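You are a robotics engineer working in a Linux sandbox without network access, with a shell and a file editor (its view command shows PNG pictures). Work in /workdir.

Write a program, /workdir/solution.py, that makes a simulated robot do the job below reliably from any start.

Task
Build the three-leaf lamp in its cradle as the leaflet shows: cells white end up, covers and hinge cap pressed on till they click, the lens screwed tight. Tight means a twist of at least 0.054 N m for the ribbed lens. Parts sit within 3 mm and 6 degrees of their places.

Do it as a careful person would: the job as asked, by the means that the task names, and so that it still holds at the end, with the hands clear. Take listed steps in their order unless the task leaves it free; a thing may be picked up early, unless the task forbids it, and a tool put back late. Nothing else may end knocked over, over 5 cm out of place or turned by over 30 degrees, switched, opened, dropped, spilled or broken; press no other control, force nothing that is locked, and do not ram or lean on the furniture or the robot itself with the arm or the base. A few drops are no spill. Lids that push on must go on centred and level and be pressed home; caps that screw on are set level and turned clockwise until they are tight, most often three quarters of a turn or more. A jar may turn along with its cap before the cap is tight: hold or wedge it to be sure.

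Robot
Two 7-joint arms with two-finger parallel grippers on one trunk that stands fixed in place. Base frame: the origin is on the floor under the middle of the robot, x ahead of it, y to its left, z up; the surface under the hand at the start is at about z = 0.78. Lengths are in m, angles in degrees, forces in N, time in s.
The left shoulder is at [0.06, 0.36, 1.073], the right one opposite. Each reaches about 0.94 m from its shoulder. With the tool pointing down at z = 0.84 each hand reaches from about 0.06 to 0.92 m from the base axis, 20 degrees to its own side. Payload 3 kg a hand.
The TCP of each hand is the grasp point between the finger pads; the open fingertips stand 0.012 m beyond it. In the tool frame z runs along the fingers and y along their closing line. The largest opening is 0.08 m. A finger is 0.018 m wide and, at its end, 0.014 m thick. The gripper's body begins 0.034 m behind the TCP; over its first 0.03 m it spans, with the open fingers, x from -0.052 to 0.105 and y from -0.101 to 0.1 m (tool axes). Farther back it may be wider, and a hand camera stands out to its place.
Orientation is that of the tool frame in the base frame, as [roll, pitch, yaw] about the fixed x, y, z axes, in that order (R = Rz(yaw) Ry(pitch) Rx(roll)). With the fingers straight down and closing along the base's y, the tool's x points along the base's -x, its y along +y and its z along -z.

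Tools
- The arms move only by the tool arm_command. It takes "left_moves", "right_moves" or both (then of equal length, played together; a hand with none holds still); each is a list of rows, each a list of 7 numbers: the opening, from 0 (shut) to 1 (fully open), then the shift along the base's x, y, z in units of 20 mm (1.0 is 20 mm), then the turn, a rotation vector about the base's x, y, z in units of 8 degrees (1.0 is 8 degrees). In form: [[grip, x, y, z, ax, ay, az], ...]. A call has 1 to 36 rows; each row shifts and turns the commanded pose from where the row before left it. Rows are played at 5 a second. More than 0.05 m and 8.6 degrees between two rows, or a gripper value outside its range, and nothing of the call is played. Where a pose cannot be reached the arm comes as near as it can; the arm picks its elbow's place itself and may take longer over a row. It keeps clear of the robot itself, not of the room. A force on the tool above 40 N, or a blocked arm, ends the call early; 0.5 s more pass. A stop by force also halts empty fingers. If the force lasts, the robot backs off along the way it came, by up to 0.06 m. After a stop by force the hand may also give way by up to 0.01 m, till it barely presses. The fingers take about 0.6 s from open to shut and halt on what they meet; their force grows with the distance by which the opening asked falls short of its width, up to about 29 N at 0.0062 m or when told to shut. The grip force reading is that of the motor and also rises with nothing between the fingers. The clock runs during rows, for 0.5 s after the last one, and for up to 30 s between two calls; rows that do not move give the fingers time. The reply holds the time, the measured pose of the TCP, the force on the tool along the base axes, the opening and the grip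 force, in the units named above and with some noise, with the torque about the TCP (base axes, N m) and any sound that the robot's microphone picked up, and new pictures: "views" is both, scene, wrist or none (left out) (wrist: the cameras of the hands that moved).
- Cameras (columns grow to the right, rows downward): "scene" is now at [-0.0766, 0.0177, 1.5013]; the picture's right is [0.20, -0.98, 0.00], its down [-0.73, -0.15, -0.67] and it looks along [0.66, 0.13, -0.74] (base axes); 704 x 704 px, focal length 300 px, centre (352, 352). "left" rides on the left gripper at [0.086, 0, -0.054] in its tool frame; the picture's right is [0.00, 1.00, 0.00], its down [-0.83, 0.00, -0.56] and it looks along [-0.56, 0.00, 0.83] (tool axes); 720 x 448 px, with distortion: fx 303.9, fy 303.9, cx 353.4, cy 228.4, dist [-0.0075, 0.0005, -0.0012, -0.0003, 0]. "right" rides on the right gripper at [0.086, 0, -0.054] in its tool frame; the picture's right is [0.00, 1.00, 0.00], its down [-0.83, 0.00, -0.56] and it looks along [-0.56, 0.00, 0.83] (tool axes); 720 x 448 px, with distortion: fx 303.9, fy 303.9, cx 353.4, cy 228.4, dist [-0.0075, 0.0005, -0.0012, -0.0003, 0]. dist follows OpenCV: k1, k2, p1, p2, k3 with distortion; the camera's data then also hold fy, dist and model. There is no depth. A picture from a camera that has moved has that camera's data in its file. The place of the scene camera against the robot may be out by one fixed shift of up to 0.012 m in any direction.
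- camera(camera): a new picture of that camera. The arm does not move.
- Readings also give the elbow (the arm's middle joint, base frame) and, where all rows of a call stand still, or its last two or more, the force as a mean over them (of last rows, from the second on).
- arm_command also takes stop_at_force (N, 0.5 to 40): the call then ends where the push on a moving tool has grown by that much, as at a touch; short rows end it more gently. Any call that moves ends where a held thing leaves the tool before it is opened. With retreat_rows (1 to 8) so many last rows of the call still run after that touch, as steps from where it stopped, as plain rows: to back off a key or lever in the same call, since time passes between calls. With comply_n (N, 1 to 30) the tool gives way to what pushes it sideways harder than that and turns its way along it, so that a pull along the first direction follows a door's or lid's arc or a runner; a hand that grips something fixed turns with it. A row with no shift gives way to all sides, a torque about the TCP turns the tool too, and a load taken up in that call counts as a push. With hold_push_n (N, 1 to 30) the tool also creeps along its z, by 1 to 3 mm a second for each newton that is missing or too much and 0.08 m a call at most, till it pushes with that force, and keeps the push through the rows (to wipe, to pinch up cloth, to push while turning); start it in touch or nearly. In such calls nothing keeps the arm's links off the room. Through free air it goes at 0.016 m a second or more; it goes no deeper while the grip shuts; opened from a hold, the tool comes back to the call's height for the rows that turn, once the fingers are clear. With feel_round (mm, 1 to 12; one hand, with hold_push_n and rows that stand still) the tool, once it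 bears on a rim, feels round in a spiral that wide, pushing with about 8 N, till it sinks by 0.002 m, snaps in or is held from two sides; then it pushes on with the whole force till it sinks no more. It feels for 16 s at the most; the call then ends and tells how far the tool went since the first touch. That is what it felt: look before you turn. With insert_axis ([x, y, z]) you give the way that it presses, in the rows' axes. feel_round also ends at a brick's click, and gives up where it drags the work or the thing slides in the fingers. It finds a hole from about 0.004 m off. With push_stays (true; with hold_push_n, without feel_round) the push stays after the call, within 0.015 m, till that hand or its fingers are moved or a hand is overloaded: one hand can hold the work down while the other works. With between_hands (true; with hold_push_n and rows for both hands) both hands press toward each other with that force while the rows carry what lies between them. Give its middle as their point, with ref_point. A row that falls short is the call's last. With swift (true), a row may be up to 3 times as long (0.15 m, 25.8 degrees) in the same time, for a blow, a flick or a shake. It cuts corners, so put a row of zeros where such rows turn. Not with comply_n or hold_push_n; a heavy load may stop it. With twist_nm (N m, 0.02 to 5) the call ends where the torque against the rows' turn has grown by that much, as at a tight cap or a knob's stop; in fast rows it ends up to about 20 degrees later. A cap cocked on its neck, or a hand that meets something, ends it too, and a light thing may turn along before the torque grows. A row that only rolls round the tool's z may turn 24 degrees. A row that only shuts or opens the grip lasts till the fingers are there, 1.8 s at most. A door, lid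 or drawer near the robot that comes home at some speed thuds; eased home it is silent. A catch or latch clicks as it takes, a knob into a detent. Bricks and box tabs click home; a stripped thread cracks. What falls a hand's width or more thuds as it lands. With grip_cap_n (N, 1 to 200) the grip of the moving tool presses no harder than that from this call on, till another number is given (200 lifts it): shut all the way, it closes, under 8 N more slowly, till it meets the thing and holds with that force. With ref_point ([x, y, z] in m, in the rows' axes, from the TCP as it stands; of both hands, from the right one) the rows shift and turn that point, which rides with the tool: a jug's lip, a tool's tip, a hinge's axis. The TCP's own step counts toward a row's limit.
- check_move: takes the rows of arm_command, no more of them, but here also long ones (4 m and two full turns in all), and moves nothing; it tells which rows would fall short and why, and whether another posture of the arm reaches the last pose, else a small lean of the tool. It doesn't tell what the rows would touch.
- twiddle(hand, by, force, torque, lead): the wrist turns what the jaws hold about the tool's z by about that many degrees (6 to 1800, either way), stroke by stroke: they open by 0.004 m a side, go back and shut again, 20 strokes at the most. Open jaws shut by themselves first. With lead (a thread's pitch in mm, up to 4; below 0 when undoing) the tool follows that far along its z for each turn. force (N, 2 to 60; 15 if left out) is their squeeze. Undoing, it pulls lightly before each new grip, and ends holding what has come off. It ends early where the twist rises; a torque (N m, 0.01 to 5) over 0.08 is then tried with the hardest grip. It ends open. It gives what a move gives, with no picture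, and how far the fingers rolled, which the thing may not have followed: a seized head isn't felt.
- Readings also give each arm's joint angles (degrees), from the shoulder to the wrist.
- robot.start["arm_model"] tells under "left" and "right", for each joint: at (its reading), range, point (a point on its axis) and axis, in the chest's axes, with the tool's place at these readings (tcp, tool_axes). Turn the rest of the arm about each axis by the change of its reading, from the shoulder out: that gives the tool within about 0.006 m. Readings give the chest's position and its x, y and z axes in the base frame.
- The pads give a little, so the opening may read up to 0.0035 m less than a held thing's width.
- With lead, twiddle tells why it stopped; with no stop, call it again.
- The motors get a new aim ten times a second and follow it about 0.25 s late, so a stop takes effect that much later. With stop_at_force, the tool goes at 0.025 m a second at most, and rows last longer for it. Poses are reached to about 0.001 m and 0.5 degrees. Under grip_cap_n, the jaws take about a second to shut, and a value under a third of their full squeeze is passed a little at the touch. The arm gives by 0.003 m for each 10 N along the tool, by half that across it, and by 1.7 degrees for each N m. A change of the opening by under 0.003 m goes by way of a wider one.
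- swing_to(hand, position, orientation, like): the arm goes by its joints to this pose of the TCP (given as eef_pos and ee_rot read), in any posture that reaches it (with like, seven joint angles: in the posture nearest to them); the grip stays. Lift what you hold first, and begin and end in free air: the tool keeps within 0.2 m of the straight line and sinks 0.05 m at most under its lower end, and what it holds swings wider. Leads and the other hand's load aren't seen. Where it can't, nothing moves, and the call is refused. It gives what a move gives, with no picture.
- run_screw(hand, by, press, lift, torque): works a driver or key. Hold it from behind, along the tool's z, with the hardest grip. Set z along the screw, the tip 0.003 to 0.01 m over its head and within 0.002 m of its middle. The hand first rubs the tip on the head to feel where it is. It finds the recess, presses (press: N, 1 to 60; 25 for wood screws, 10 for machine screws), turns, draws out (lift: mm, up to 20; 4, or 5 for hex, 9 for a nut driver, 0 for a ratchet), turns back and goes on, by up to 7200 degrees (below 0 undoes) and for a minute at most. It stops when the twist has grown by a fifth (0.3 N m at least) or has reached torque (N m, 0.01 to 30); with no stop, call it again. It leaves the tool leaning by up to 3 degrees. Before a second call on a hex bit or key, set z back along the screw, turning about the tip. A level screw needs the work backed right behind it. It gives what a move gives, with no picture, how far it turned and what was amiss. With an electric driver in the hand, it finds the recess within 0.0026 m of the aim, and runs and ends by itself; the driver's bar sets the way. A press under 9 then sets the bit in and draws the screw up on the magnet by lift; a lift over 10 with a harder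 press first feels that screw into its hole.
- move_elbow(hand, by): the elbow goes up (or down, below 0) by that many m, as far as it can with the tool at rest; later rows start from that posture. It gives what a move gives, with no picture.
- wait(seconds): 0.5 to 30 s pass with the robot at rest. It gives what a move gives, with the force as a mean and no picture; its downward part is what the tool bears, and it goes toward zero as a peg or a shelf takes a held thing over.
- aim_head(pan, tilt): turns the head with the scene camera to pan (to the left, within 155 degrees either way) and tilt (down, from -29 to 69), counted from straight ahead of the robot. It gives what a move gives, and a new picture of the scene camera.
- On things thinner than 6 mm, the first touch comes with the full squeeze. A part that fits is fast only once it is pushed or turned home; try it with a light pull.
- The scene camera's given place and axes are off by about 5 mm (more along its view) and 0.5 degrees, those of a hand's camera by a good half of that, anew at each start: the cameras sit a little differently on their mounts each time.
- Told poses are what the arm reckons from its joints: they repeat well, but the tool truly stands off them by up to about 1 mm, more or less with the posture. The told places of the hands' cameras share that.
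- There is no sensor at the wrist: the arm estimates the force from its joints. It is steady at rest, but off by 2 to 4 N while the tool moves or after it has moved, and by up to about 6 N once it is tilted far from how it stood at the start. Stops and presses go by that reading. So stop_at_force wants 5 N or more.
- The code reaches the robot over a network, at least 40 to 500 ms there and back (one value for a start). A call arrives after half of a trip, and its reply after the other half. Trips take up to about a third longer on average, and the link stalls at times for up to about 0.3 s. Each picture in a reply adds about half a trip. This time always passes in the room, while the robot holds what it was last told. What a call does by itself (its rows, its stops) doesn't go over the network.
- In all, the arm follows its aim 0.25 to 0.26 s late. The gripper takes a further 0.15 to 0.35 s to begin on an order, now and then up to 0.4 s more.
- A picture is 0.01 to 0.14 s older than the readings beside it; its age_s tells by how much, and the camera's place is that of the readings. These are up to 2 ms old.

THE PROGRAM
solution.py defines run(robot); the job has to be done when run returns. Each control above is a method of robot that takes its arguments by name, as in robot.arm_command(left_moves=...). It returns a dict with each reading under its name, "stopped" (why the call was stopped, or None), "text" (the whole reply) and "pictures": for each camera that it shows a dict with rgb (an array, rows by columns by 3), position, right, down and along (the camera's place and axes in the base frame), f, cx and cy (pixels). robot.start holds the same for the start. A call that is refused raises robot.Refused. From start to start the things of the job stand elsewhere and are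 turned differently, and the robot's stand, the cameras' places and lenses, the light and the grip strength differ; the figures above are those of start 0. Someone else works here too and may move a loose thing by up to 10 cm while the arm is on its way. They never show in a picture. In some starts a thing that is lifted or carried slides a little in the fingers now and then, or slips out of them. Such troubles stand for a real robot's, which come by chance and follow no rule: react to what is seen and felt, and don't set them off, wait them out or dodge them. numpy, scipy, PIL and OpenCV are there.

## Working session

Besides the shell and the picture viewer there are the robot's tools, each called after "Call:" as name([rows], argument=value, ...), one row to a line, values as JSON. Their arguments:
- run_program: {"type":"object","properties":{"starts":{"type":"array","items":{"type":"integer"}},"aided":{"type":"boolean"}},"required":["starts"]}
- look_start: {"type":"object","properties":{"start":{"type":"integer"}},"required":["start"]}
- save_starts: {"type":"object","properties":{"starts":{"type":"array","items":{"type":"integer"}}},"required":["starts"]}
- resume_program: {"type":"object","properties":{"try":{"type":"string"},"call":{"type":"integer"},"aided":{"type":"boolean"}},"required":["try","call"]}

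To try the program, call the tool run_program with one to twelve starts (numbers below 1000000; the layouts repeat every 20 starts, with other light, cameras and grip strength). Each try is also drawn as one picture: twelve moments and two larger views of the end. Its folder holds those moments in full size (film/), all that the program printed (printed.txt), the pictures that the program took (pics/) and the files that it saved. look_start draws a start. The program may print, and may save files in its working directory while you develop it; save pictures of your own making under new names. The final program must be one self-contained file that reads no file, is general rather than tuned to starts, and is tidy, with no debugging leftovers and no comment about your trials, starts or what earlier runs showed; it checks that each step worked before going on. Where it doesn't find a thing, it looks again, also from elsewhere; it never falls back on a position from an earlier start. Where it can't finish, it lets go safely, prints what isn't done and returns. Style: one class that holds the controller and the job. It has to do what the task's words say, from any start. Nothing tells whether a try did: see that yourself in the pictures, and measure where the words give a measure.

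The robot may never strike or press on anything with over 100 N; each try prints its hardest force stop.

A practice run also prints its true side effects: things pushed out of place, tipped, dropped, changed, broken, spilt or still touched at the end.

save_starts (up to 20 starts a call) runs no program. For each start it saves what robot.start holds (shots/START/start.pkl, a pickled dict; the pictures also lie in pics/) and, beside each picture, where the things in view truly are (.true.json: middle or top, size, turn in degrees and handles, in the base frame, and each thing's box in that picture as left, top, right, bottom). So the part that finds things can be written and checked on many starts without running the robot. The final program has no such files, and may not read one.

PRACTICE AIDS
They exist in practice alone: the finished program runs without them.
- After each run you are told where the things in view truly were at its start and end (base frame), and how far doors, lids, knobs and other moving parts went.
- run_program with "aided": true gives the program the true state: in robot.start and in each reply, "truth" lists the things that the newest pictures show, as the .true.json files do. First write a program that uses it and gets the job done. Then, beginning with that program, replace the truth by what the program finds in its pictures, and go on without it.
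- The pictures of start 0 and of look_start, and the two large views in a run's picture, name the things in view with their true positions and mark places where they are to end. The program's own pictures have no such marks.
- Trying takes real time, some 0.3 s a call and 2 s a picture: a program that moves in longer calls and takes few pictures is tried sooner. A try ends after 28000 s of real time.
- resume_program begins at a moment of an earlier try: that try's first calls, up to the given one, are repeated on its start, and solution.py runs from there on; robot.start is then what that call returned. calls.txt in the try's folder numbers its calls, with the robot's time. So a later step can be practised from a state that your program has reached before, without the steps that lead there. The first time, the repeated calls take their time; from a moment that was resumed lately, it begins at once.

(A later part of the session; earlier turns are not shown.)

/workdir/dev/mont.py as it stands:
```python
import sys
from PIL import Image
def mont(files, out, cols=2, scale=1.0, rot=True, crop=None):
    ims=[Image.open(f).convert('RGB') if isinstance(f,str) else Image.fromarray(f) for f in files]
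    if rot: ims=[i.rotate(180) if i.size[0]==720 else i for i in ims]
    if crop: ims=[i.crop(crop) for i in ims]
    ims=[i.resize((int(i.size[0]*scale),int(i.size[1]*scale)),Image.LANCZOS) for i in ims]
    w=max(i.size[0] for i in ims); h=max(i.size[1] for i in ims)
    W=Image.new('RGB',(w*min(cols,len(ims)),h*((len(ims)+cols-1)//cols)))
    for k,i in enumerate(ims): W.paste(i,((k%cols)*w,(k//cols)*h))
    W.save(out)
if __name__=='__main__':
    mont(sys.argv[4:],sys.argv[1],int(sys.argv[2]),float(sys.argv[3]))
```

View /workdir/v/a.png

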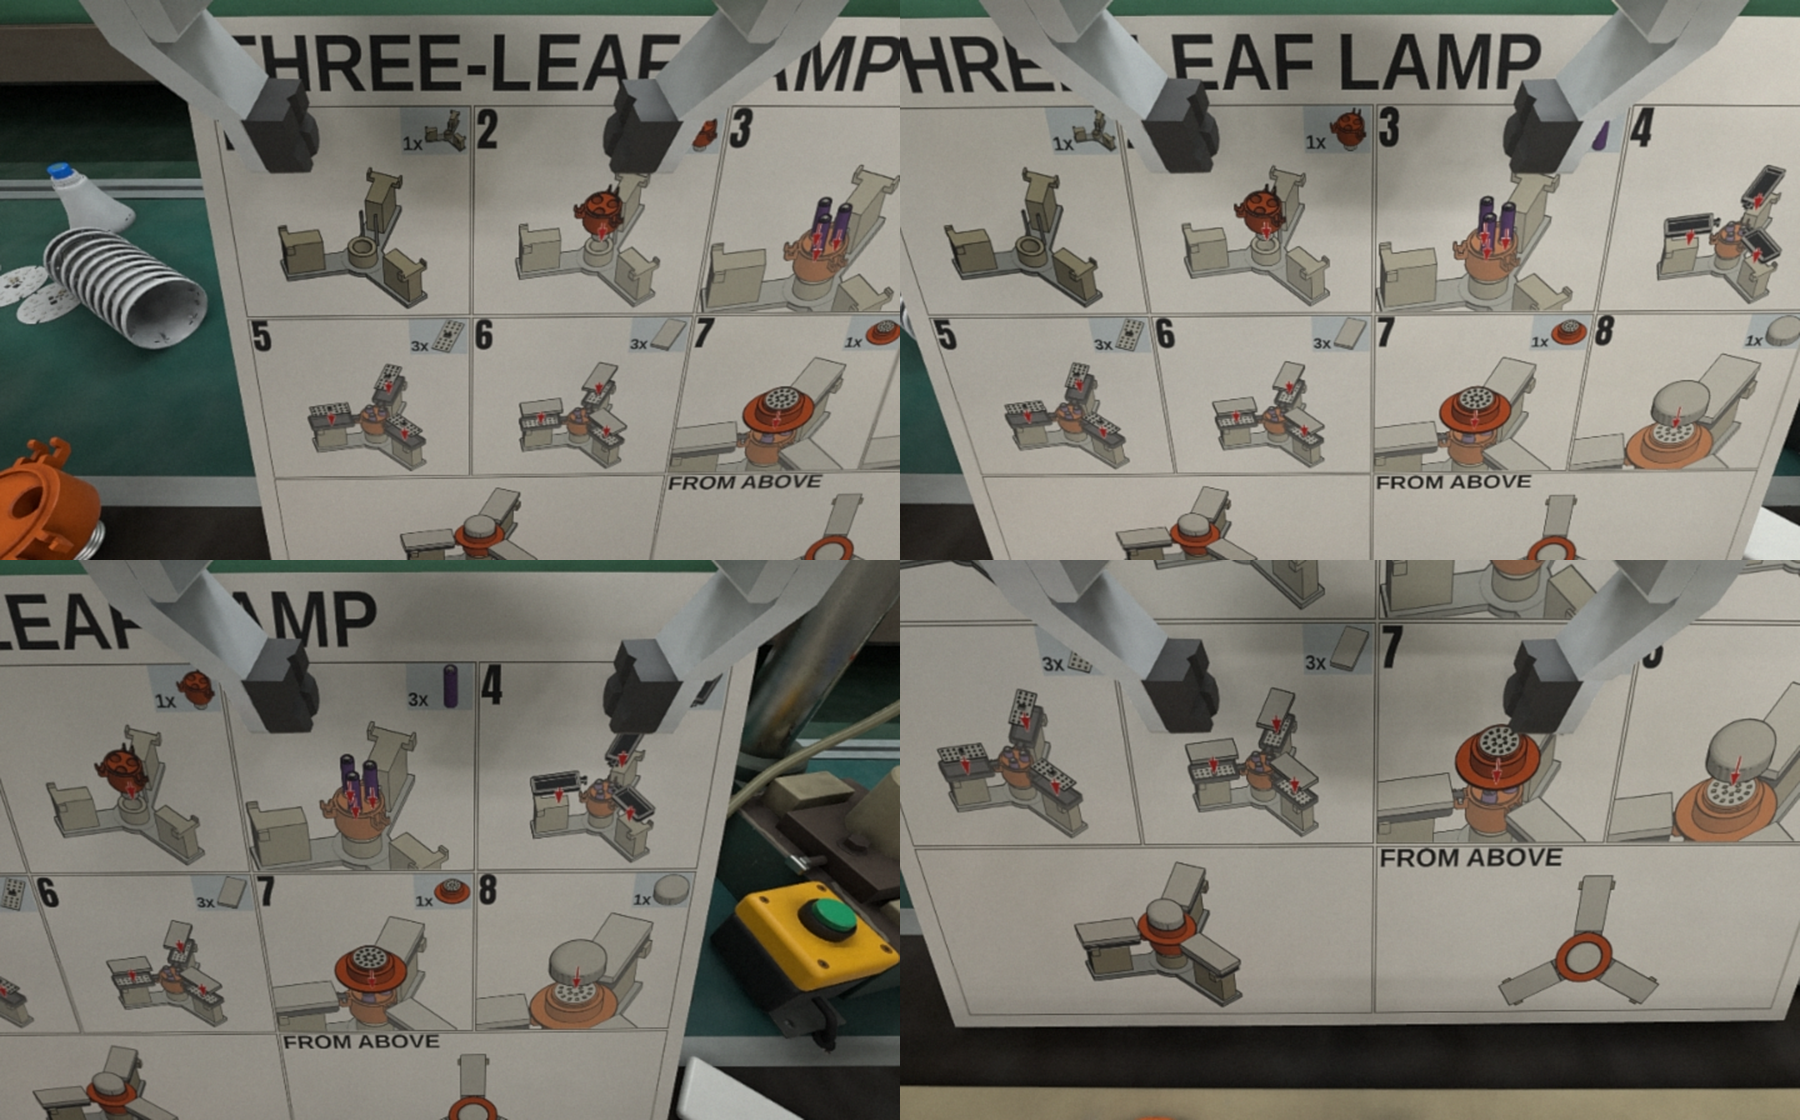

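View /workdir/v/b.png

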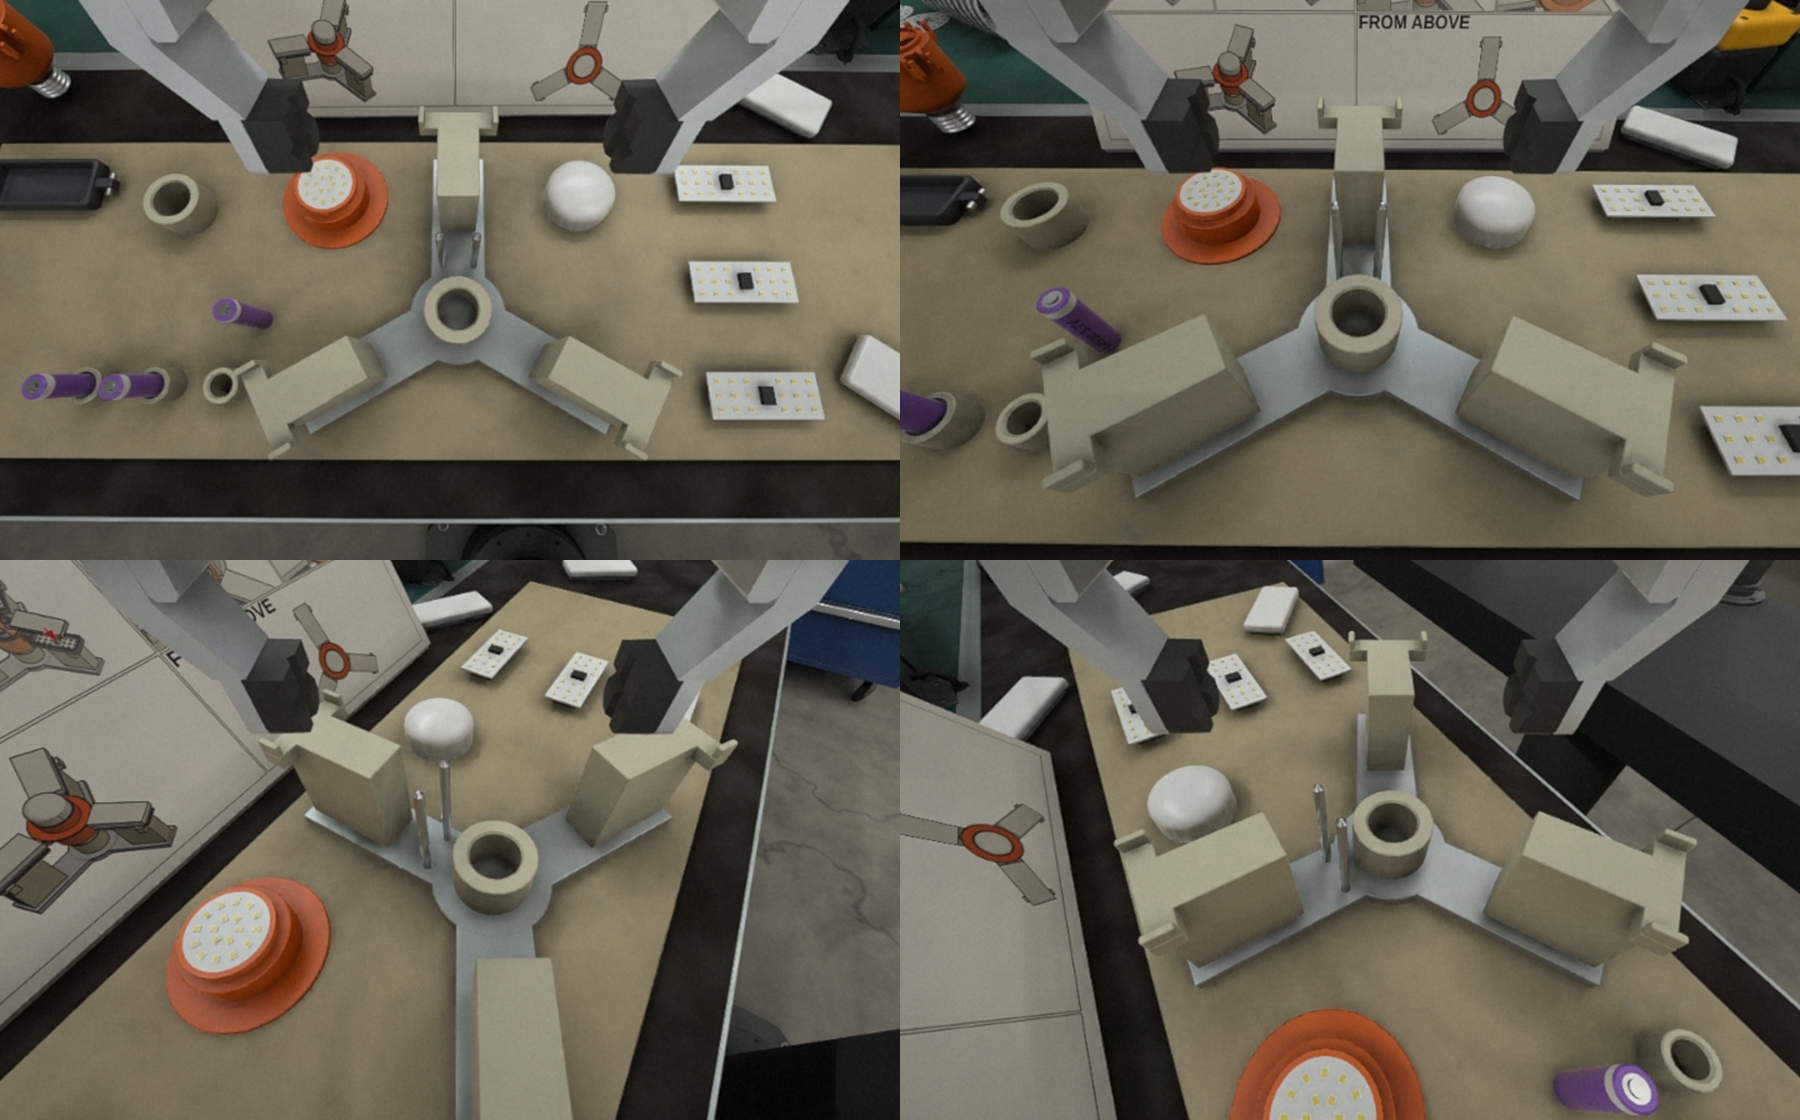

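```bash
cd /workdir && cat > dev/base.py <<'EOF'
import numpy as np, cv2, pickle, os, time
from scipy.spatial.transform import Rotation as Rot

DOWN = np.diag([-1.0, 1.0, -1.0])
def rz(a): return Rot.from_euler('z', a, degrees=True).as_matrix()
def ry(a): return Rot.from_euler('y', a, degrees=True).as_matrix()
def rx(a): return Rot.from_euler('x', a, degrees=True).as_matrix()
def down(yaw, pitch=0): return rz(yaw) @ ry(pitch) @ DOWN
CAM = np.array([0.086, 0, -0.054]); ALONG = np.array([-0.5632, 0, 0.8263])
def split(R):
    z = R[:, 2]; ax = np.cross([0, 0, -1.0], z); n = np.linalg.norm(ax)
    sw = ax / n * np.arctan2(n, -z[2]) if n > 1e-9 else np.zeros(3)
    T = Rot.from_rotvec(-sw).as_matrix() @ R @ DOWN
    return sw, np.degrees(np.arctan2(T[1, 0], T[0, 0]))
def join(sw, yaw): return Rot.from_rotvec(sw).as_matrix() @ rz(yaw) @ DOWN
def near(a, ref): return ref + (a - ref + 180) % 360 - 180

class Base:
    def __init__(s, robot):
        s.r = robot; s.last = robot.start
        s.grip = {h: (1.0 if s.last[h + '_finger_force'] < 3 else 0.0) for h in ('left', 'right')}
        s.shots = []
    def pose(s, h):
        return np.array(s.last[h + '_eef_pos']), Rot.from_euler('xyz', s.last[h + '_ee_rot'], degrees=True).as_matrix()
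    def rows(s, h, p0, R0, p1, R1, g, step=0.045, astep=8.0):
        q = s.last[h + '_joint angles']; sg = 1 if h == 'left' else -1
        sw0, y0 = split(R0); sw1, y1 = split(R1)
        y0 = near(y0, sg * (q[6] - q[0] - q[2]))
        az = -sg * np.degrees(np.arctan2(p1[1] - sg * 0.36, p1[0] - 0.06))
        y1 = near(y1, sg * (-45 - az))
        n = max(1, int(np.ceil(max(np.linalg.norm(p1 - p0) / step, np.hypot(y1 - y0, np.degrees(np.linalg.norm(sw1 - sw0))) / astep))))
        while True:
            Rs = [join(sw0 + (sw1 - sw0) * k / n, y0 + (y1 - y0) * k / n) for k in range(n + 1)]
            rv = [Rot.from_matrix(Rs[k + 1] @ Rs[k].T).as_rotvec(degrees=True) for k in range(n)]
            if max(np.linalg.norm(v) for v in rv) < 8.5: break
            n += 1
        return [[g, *((p1 - p0) / n / 0.02), *(v / 8)] for v in rv]
    def go(s, h, p, R=None, g=None, step=0.045, still=1, **kw):
        p0, R0 = s.pose(h)
        if g is not None: s.grip[h] = g
        rows = s.rows(h, p0, R0, np.array(p, float), R0 if R is None else R, s.grip[h], step) + [[s.grip[h], 0, 0, 0, 0, 0, 0]] * still
        rows = [[float(v) for v in r] for r in rows]
        for i in range(0, len(rows), 36):
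            s.last = s.r.arm_command(**{h + '_moves': rows[i:i + 36]}, **kw)
            if s.last['stopped']: print('stopped', s.last['stopped']); break
        return s.last
    def hand(s, h, g, n=1, **kw):
        s.grip[h] = g
        s.last = s.r.arm_command(**{h + '_moves': [[g, 0, 0, 0, 0, 0, 0]] * n}, **kw)
        s.show(h, 'hand')
    def show(s, h, name=''):
        L = s.last
        extra = [l for l in L['text'].split('\n') if not l.startswith(('time_s', 'left', 'right', 'chest', 'head'))]
        print(name, h, L['time_s'], L[h + '_eef_pos'], L[h + '_ee_rot'], 'F', L[h + '_ft_force'], 'T', L[h + '_ft_torque'], 'w', L[h + '_width'], L[h + '_finger_force'], extra)
    def snap(s, h, name):
        r = s.r.camera(camera=h)
        pic = r['pictures'][h]
        s.shots.append(dict(name=name, hand=h, pic=pic, truth=r.get('truth'), state={k: v for k, v in s.last.items() if k not in ('pictures',)}))
        return r
    def look(s, h, target, dist, yaw=0, pitch=0, name=''):
        R = down(yaw, pitch)
        p = np.array(target) - dist * R @ ALONG - R @ CAM
        s.go(h, p, R)
        print(name, h, np.round(p, 4), s.last[h + '_eef_pos'], s.last[h + '_ee_rot'], s.last[h + '_joint angles'], s.last['time_s'])
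        return s.snap(h, name)
    def dump(s, name='shots.pkl'):
        pickle.dump(s.shots, open(name, 'wb'))
EOF
cat > dev/e1.py <<'EOF'

def run(robot):
    b = Base(robot)
    r = b.go('right', [0.45, -0.40, 1.10])
    C = np.array([0.49, 0.15, 0.83])
    for yaw in (60, 0, -60, -120, -180):
        b.look('left', C, 0.20, yaw, 0, 'cradle')
    b.look('left', C, 0.22, 0, 25, 'cradle')
    b.go('left', [0.55, 0.45, 1.0], down(0))
    H = np.array([0.7, 0.494, 0.835])
    for yaw in (60, 0, -60, -120):
        b.look('left', H, 0.135, yaw, 0, 'hub')
    b.look('left', H, 0.15, -30, 34, 'hub')
    b.look('left', H, 0.15, 0, -20, 'hub')
    b.look('left', H, 0.15, -45, -20, 'hub')
    b.go('left', [0.55, 0.45, 0.95], down(0))
    Lf = [0.603, 0.455, 0.795]
    b.look('left', Lf, 0.12, 0, 0, 'leaf')
    b.look('left', Lf, 0.14, 0, 30, 'leaf')
    b.look('left', Lf, 0.13, -90, 0, 'leaf')
    b.look('left', Lf, 0.14, 70, 0, 'leaf')
    b.look('left', [0.593, 0.246, 0.80], 0.17, -60, 0, 'cap')
    b.look('left', [0.46, 0.35, 0.81], 0.15, -60, 0, 'cells')
    b.look('left', [0.46, 0.35, 0.81], 0.15, 0, 0, 'cells')
    b.go('left', [0.5, 0.45, 1.1], down(0))
    b.look('right', [0.525, -0.055, 0.80], 0.12, 0, 0, 'strip')
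    b.look('right', [0.525, -0.055, 0.80], 0.15, 90, -15, 'strip')
    b.look('right', [0.593, 0.058, 0.80], 0.18, 60, 0, 'lens')
    b.look('right', [0.593, 0.058, 0.80], 0.18, 0, 0, 'lens')
    b.go('right', [0.5, -0.2, 1.0], down(0))
    b.look('right', [0.448, -0.157, 0.795], 0.12, 54, 0, 'cover')
    b.look('right', [0.448, -0.157, 0.795], 0.12, -36, 0, 'cover')
    b.dump()
EOF
cat dev/base.py dev/e1.py > solution.py
```

```text
(no output)
```

Call:
run_program(starts=[0], aided=true)

```text
start 0: the program ran to its end; ended at 91 s after 57 calls; force stops 0; side effects: none; picture: runs/003_start0/film.png
truly, at the start (base frame, m): orange hub middle [0.7, 0.494, 0.817], turned 157.0 degrees; purple cell middle [0.453, 0.395, 0.813], turned -90.0 degrees; grey leaf middle [0.413, 0.555, 0.786], turned 17.0 degrees; light strip middle [0.447, -0.055, 0.8], turned -90.0 degrees; purple cell middle [0.453, 0.35, 0.813], turned -90.0 degrees; grey leaf middle [0.524, 0.558, 0.791], turned -87.0 degrees; light strip middle [0.525, -0.055, 0.8], turned -90.0 degrees; purple cell middle [0.498, 0.291, 0.813], turned -51.0 degrees; grey leaf middle [0.603, 0.465, 0.794], turned 90.0 degrees; light strip middle [0.603, -0.055, 0.8], turned -90.0 degrees; opal cover middle [0.69, -0.121, 0.786], turned 56.0 degrees; opal cover middle [0.448, -0.157, 0.794], turned 54.0 degrees; opal cover middle [0.586, -0.308, 0.786], turned 34.0 degrees; orange hinge cap middle [0.593, 0.246, 0.801], turned -90.0 degrees; ribbed lens middle [0.593, 0.058, 0.801], turned -90.0 degrees; press ram middle [0.876, -0.296, 1.079], slid to 0.0 (shut 0.0, open 0.105)
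truly, at the end (base frame, m): orange hub middle [0.747, 0.413, 0.807], turned 171.0 degrees; purple cell middle [0.453, 0.395, 0.813], turned -90.0 degrees; grey leaf middle [0.413, 0.555, 0.786], turned 17.0 degrees; light strip middle [0.447, -0.055, 0.8], turned -90.0 degrees; purple cell middle [0.453, 0.35, 0.813], turned -90.0 degrees; grey leaf middle [0.524, 0.558, 0.791], turned -87.0 degrees; light strip middle [0.525, -0.055, 0.8], turned -90.0 degrees; purple cell middle [0.498, 0.291, 0.813], turned -51.0 degrees; grey leaf middle [0.603, 0.465, 0.794], turned 90.0 degrees; light strip middle [0.603, -0.055, 0.8], turned -90.0 degrees; opal cover middle [0.69, -0.121, 0.786], turned 56.0 degrees; opal cover middle [0.448, -0.157, 0.794], turned 54.0 degrees; opal cover middle [0.586, -0.308, 0.786], turned 34.0 degrees; orange hinge cap middle [0.593, 0.246, 0.801], turned -90.0 degrees; ribbed lens middle [0.593, 0.058, 0.801], turned -90.0 degrees; battery middle [0.438, -0.481, 0.793], turned -4.0 degrees
truly, parts that move: press ram slides from 0 (shut) to 105 (open) mm: 0 at the start, 0 to 0 on the way, 0 at the end
1.3, 11.2, 47.8, 40.5] 26.7
hub left [0.71   0.494  0.8926] [0.71, 0.4939, 0.8927] [179.9, 0.0, -179.9] [-7.6, 31.9, -4.5, 100.6, 3.1, 47.6, -13.4] 29.5
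hub left [0.705  0.4854 0.8926] [0.7054, 0.4854, 0.8927] [180.0, 0.0, 120.0] [-16.7, 31.0, 6.3, 102.3, -4.4, 47.0, -68.3] 32.3
hub left [0.695  0.4854 0.8926] [0.6945, 0.4846, 0.8933] [179.9, 0.0, 59.8] [-26.7, 30.3, 17.0, 104.9, -11.7, 46.4, -123.9] 35.1
hub left [0.735  0.4738 0.8921] [0.7354, 0.4739, 0.8921] [-179.8, -33.7, 150.0] [-1.0, 58.3, -5.7, 53.4, -13.7, 96.6, -33.3] 38.9
hub left [0.6775 0.494  0.9012] [0.6779, 0.4954, 0.901] [180.0, 19.7, -179.8] [-14.9, 21.9, 3.0, 123.1, 10.9, 16.0, -22.2] 41.6
hub left [0.6841 0.5099 0.9012] [0.6836, 0.5088, 0.9009] [179.9, 20.0, 134.9] [-36.2, 26.6, 21.4, 114.3, 15.7, 32.3, -75.4] 44.1
leaf left [0.6214 0.455  0.8402] [0.6217, 0.4546, 0.8399] [180.0, 0.0, 180.0] [-18.8, 24.7, 9.0, 123.0, -7.0, 32.7, -4.8] 48.2
leaf left [0.64   0.455  0.8448] [0.6402, 0.4552, 0.8452] [-179.8, -30.0, -180.0] [-13.8, 41.3, 7.0, 89.7, -8.2, 79.3, -3.5] 50.2
leaf left [0.603  0.4422 0.8484] [0.6031, 0.4423, 0.8491] [179.7, 0.0, 89.9] [-33.6, 22.8, 24.0, 127.2, -16.8, 32.6, -87.0] 53.8
leaf left [0.6054 0.4617 0.8567] [0.6055, 0.4612, 0.8574] [-180.0, 0.3, -109.9] [-5.4, 20.4, -5.0, 126.5, 2.8, 33.0, 57.7] 59.1
cap left [0.5881 0.2544 0.8865] [0.5878, 0.2535, 0.8864] [179.8, -0.3, 119.8] [-8.8, 15.7, 20.0, 129.5, -9.6, 36.1, -42.0] 63.8
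cells left [0.4608 0.3487 0.8799] [0.4609, 0.3492, 0.8793] [-179.7, 0.3, 120.3] [-16.3, -2.9, 18.2, 156.0, 2.9, 26.8, -60.4] 65.8
cells left [0.4615 0.35   0.8799] [0.4617, 0.3498, 0.8802] [179.9, -0.2, 179.8] [-18.0, -3.0, 19.9, 155.9, 2.1, 27.1, -0.2] 68.5
strip right [ 0.5434 -0.055   0.8452] [0.543, -0.0553, 0.8448] [-179.9, -0.1, 179.9] [21.2, 24.5, 10.8, 122.7, -8.1, 33.6, 37.9] 73.9
strip right [ 0.525  -0.0716  0.868 ] [0.5251, -0.0731, 0.8682] [-180.0, 15.3, -90.0] [-14.0, 22.7, 42.2, 133.4, -3.1, 22.8, -62.2] 77.4
lens right [0.5853 0.0447 0.8947] [0.5853, 0.0457, 0.8942] [-179.9, -0.2, -119.9] [18.2, 33.9, 22.1, 100.1, -16.3, 49.4, -12.4] 79.6
lens right [0.5776 0.058  0.8947] [0.5773, 0.0576, 0.8956] [179.8, -0.2, -179.9] [28.4, 32.3, 11.7, 100.2, -8.0, 48.3, 43.6] 82.5
cover right [ 0.4588 -0.1421  0.8402] [0.4587, -0.1422, 0.8399] [179.8, -0.1, -125.7] [17.2, 11.0, 10.6, 146.1, -4.8, 23.3, -22.2] 87.4
cover right [ 0.4629 -0.1678  0.8402] [0.4628, -0.1676, 0.8398] [-179.8, -0.1, 144.0] [27.8, 9.9, -2.1, 147.5, 1.0, 22.9, 60.8] 91.0
```

```bash
cd /workdir && cat > dev/sh.py <<'EOF'
import sys,pickle,numpy as np
sys.path.insert(0,'/workdir/dev')
from mont import mont
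S=pickle.load(open(sys.argv[1]+'/shots.pkl','rb'))
if len(sys.argv)==2:
    for i,s in enumerate(S): print(i,s['name'],s['hand'],s['state']['time_s'])
else:
    mont([S[int(i)]['pic']['rgb'] for i in sys.argv[5:]],sys.argv[2],int(sys.argv[3]),float(sys.argv[4]))
EOF
python3 dev/sh.py runs/003_start0 | tr '\n' ';'; python3 dev/sh.py runs/003_start0 v/a.png 2 1.25 6 7 8 9 10 11;  python3 dev/sh.py runs/003_start0 v/b.png 2 1.25 13 14 15 16 17 18
```

```text
0 cradle left 4.3;1 cradle left 7.1;2 cradle left 9.9;3 cradle left 12.7;4 cradle left 15.5;5 cradle left 21.4;6 hub left 26.7;7 hub left 29.5;8 hub left 32.3;9 hub left 35.1;10 hub left 38.9;11 hub left 41.6;12 hub left 44.1;13 leaf left 48.2;14 leaf left 50.2;15 leaf left 53.8;16 leaf left 59.1;17 cap left 63.8;18 cells left 65.8;19 cells left 68.5;20 strip right 73.9;21 strip right 77.4;22 lens right 79.6;23 lens right 82.5;24 cover right 87.4;25 cover right 91.0;
```

View /workdir/v/a.png

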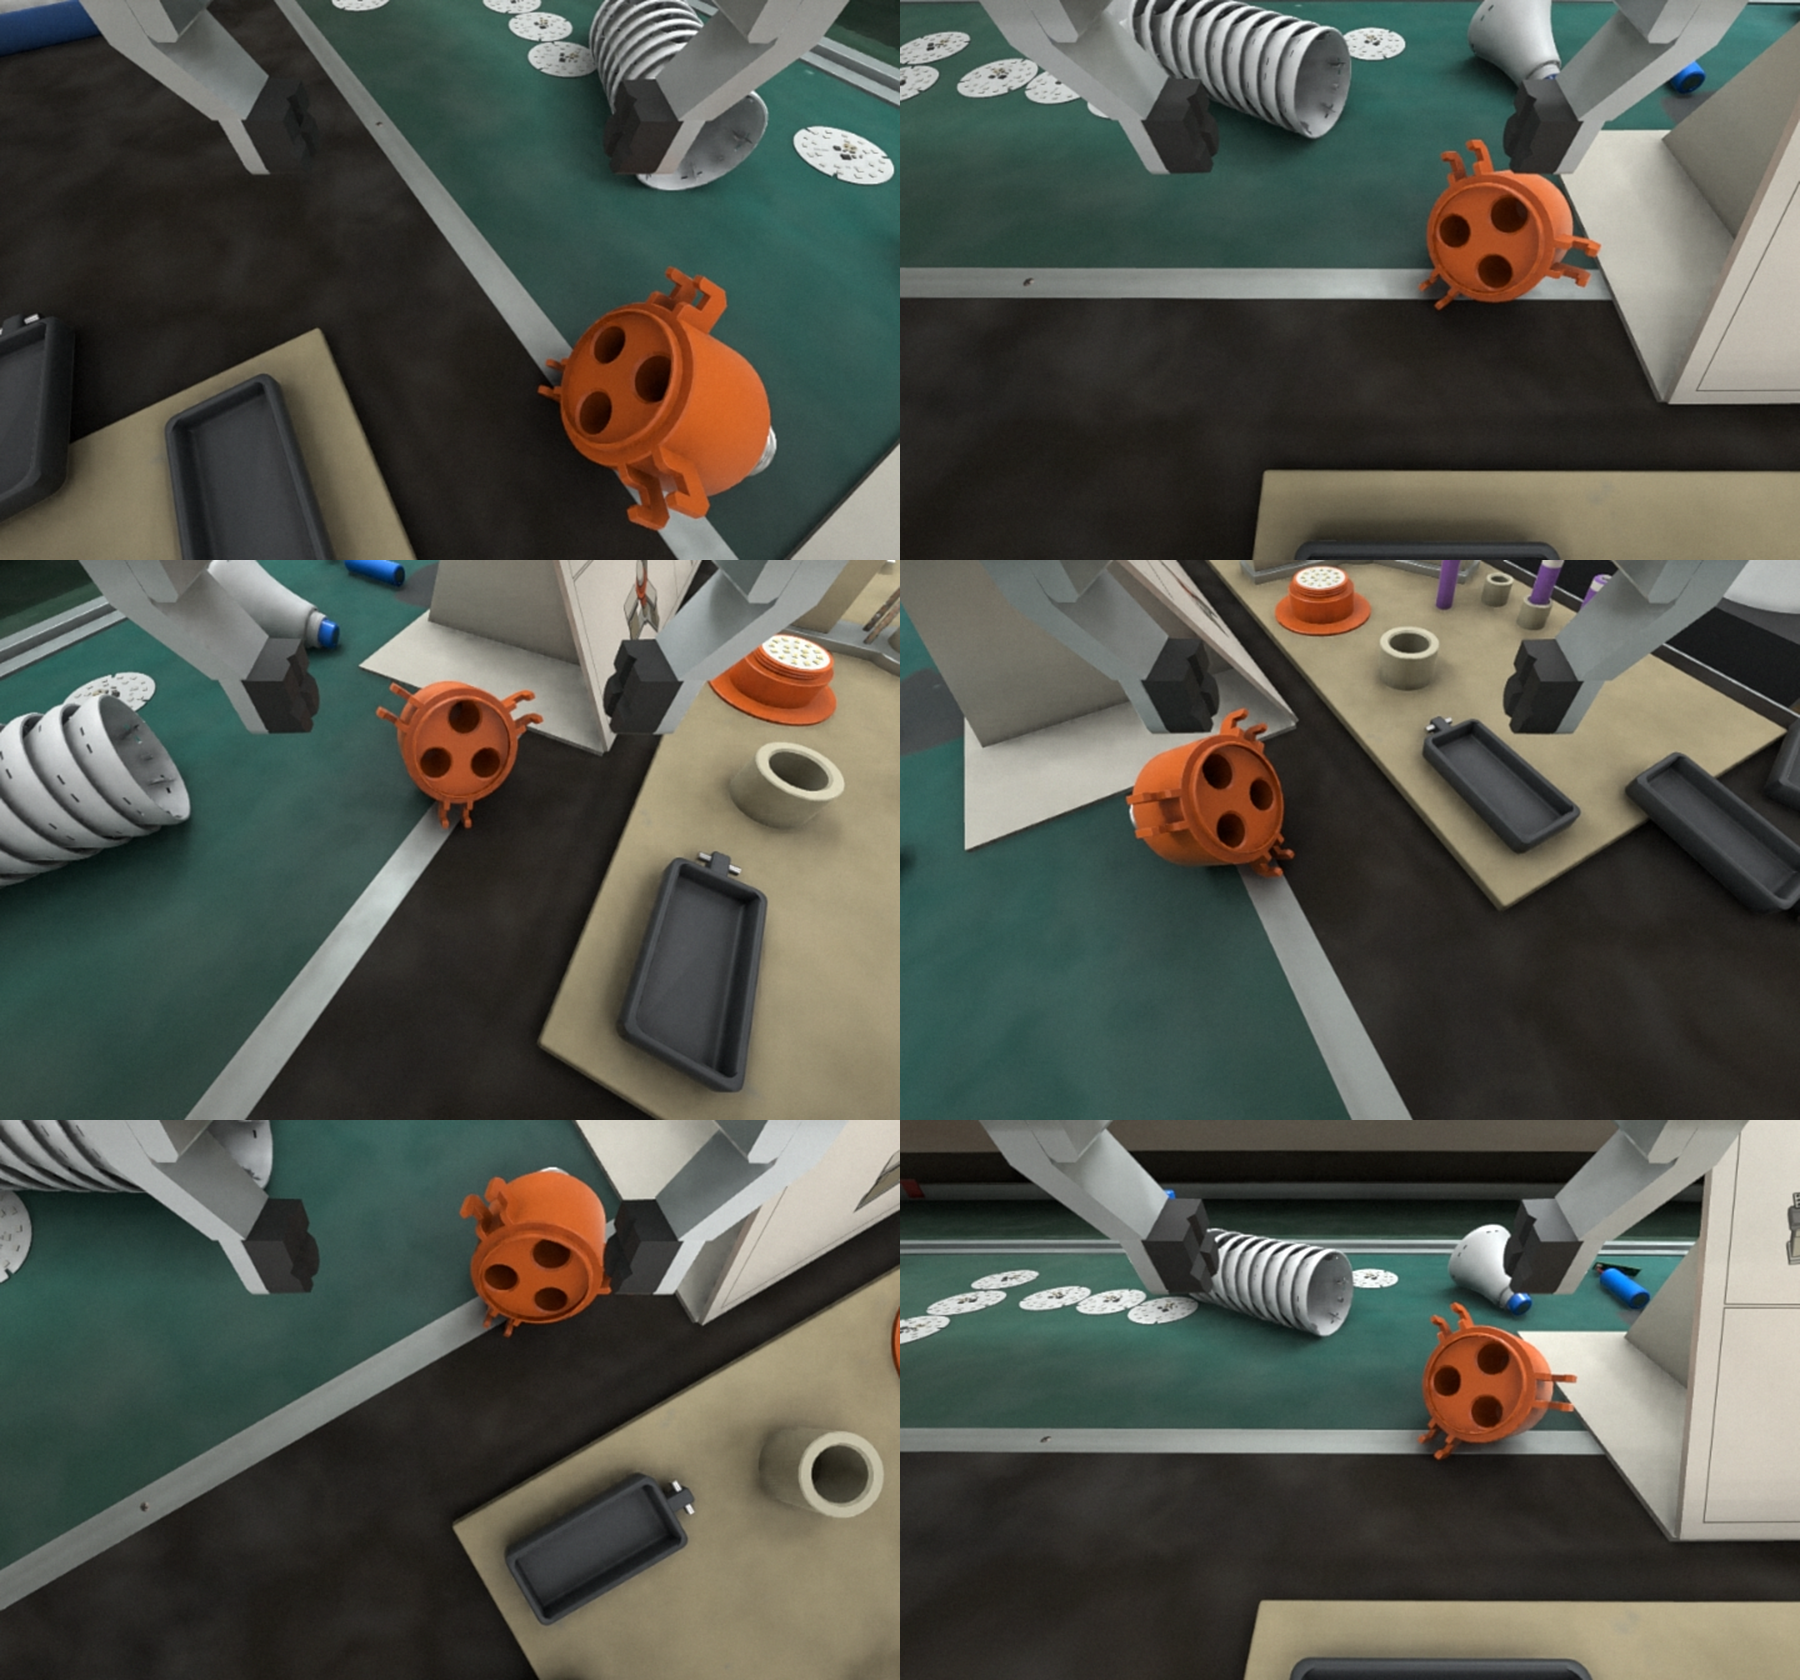

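View /workdir/v/b.png

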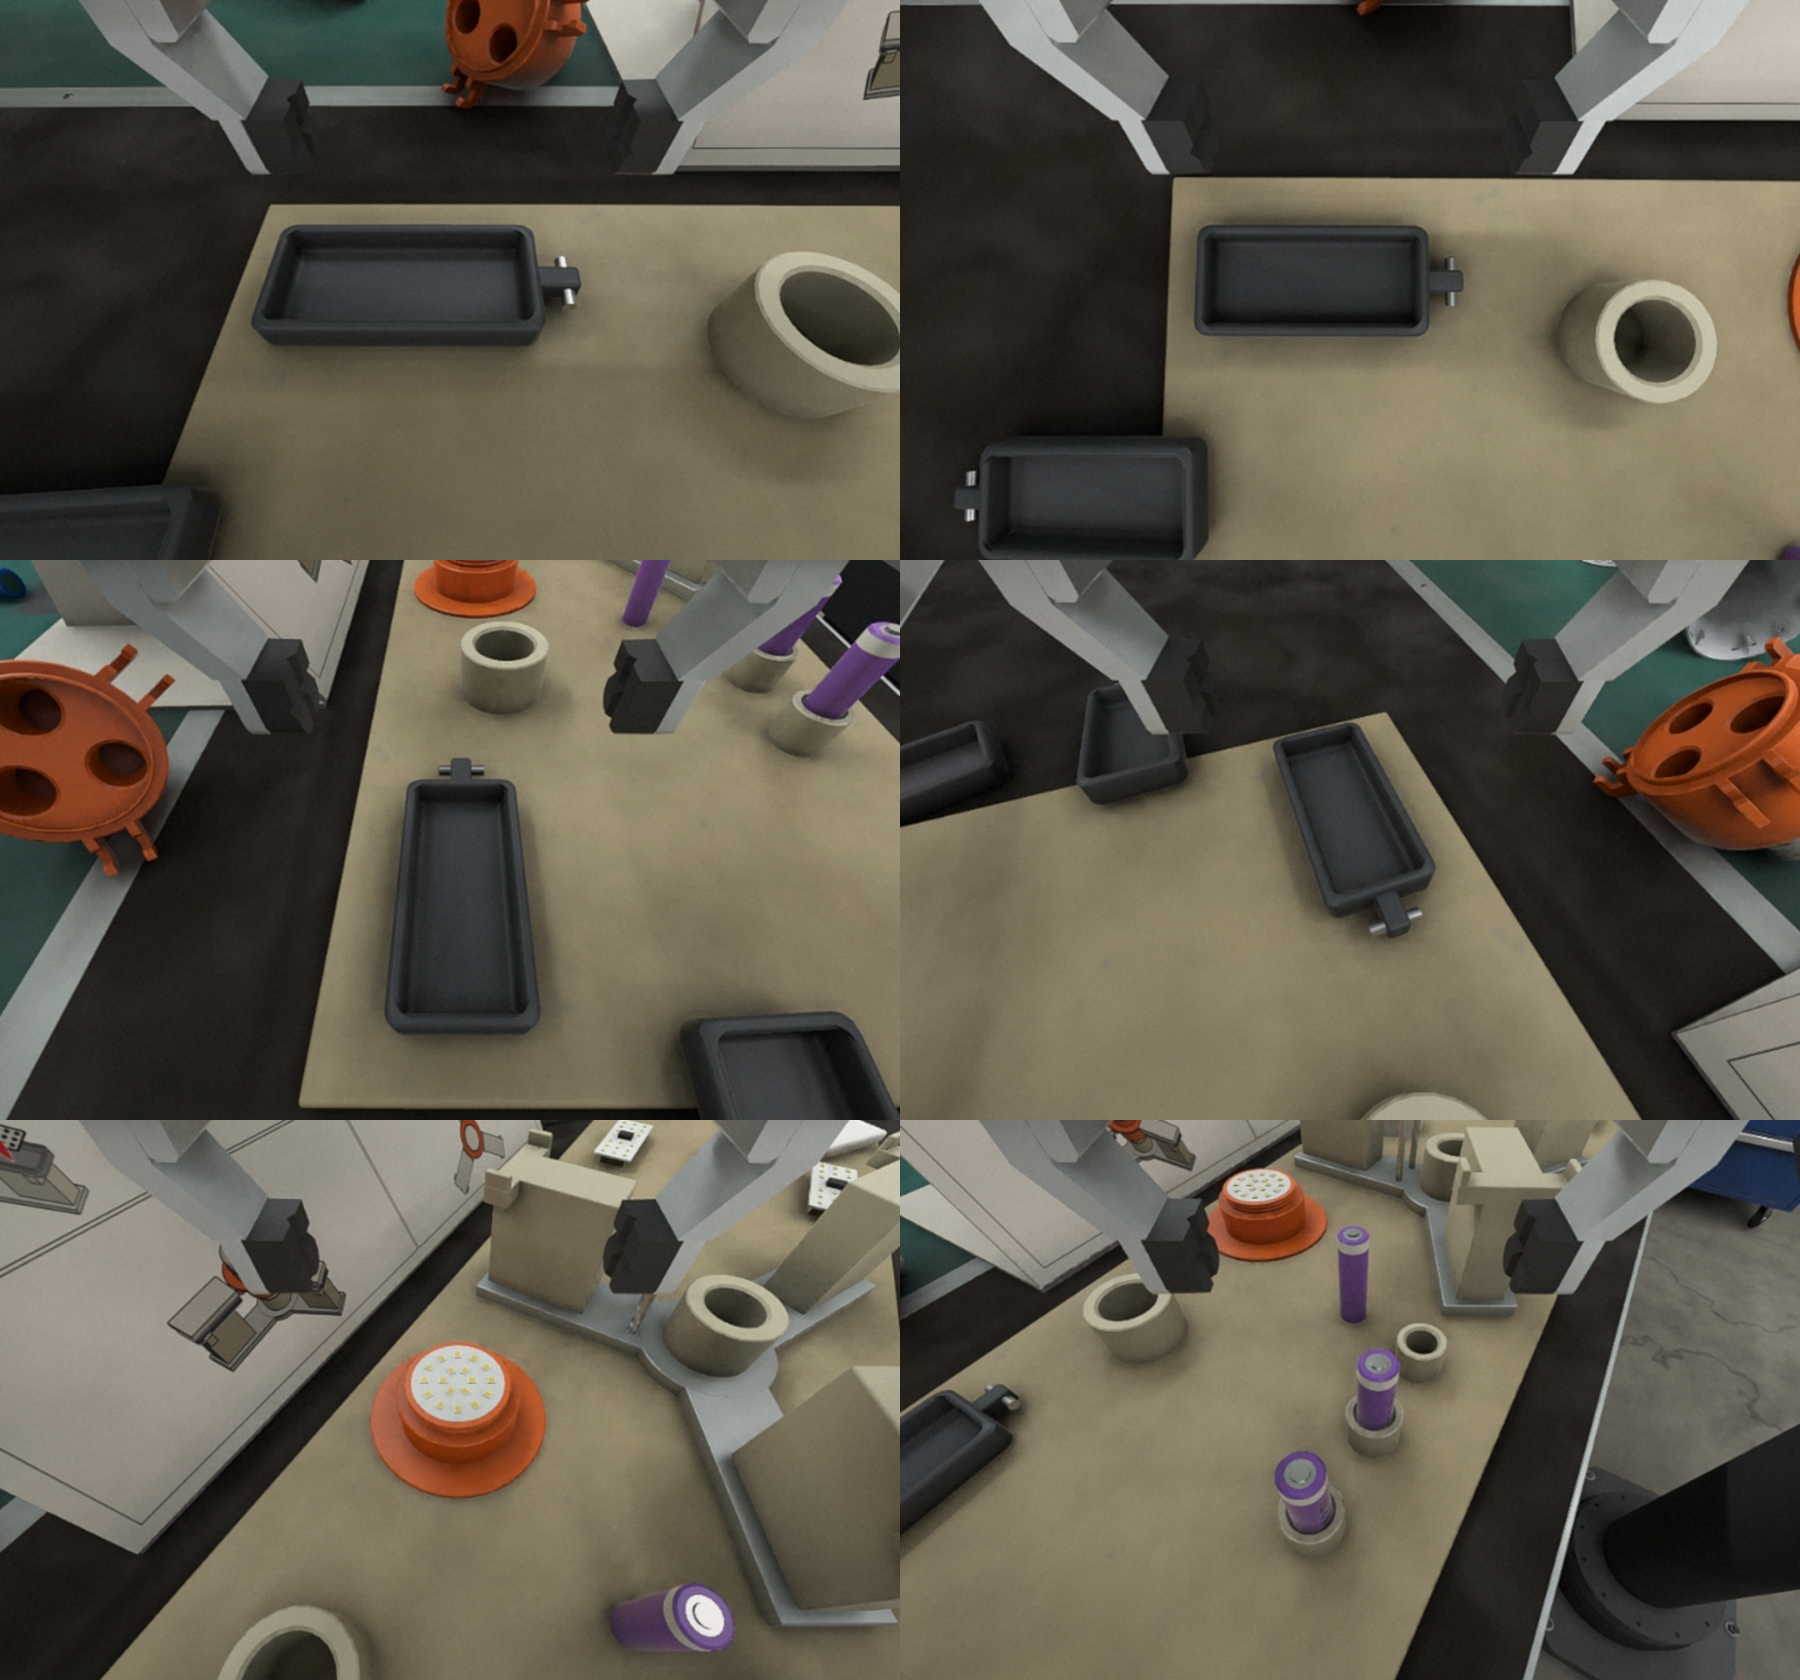

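```bash
cd /workdir && python3 -c "
import pickle
S=pickle.load(open('runs/003_start0/shots.pkl','rb'))
for s in S[:17]:
    print(s['name'],s['state']['time_s'],[(t['centre'],t['yaw'],t['tilt'],t['foot_top_z']) for t in s['truth'] if 'hub' in t['name']], set(t['name'] for t in s['truth'])-{'orange hub','grey leaf','purple cell','light strip','opal cover','orange hinge cap','ribbed lens'})
print([t for t in S[1]['truth'] if 'lamp' in t['name']])
"; python3 dev/sh.py runs/003_start0 v/a.png 2 1.0 20 21 22 23 24 25
```

```text
cradle 4.3 [([0.7, 0.494, 0.817], 157.0, 0, [0.78, 0.855])] {'lamp cradle'}
cradle 7.1 [([0.7, 0.494, 0.817], 157.0, 0, [0.78, 0.855])] {'lamp cradle'}
cradle 9.9 [([0.7, 0.494, 0.817], 157.0, 0, [0.78, 0.855])] {'lamp cradle'}
cradle 12.7 [([0.7, 0.494, 0.817], 157.0, 0, [0.78, 0.855])] {'lamp cradle'}
cradle 15.5 [([0.7, 0.494, 0.817], 157.0, 0, [0.78, 0.855])] {'lamp cradle'}
cradle 21.4 [([0.7, 0.494, 0.817], 157.0, 0, [0.78, 0.855])] {'lamp cradle'}
hub 26.7 [([0.747, 0.413, 0.807], 171.0, 61, [0.747, 0.868])] {'empty housing'}
hub 29.5 [([0.747, 0.413, 0.807], 171.0, 61, [0.747, 0.868])] {'empty housing'}
hub 32.3 [([0.747, 0.413, 0.807], 171.0, 61, [0.747, 0.868])] {'empty housing'}
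hub 35.1 [([0.747, 0.413, 0.807], 171.0, 61, [0.747, 0.868])] {'empty housing'}
hub 38.9 [([0.747, 0.413, 0.807], 171.0, 61, [0.747, 0.868])] {'empty housing'}
hub 41.6 [([0.747, 0.413, 0.807], 171.0, 61, [0.747, 0.868])] {'empty housing'}
hub 44.1 [([0.747, 0.413, 0.807], 171.0, 61, [0.747, 0.868])] {'empty housing'}
leaf 48.2 [([0.747, 0.413, 0.807], 171.0, 61, [0.747, 0.868])] {'empty housing'}
leaf 50.2 [([0.747, 0.413, 0.807], 171.0, 61, [0.747, 0.868])] {'empty housing'}
leaf 53.8 [([0.747, 0.413, 0.807], 171.0, 61, [0.747, 0.868])] {'empty housing'}
leaf 59.1 [([0.747, 0.413, 0.807], 171.0, 61, [0.747, 0.868])] {'empty housing'}
[{'name': 'lamp cradle', 'centre': [0.522, 0.15, 0.825], 'size': [0.235, 0.205, 0.075], 'yaw': -90.0, 'tilt': 0, 'foot_top_z': [0.788, 0.863]}]
```

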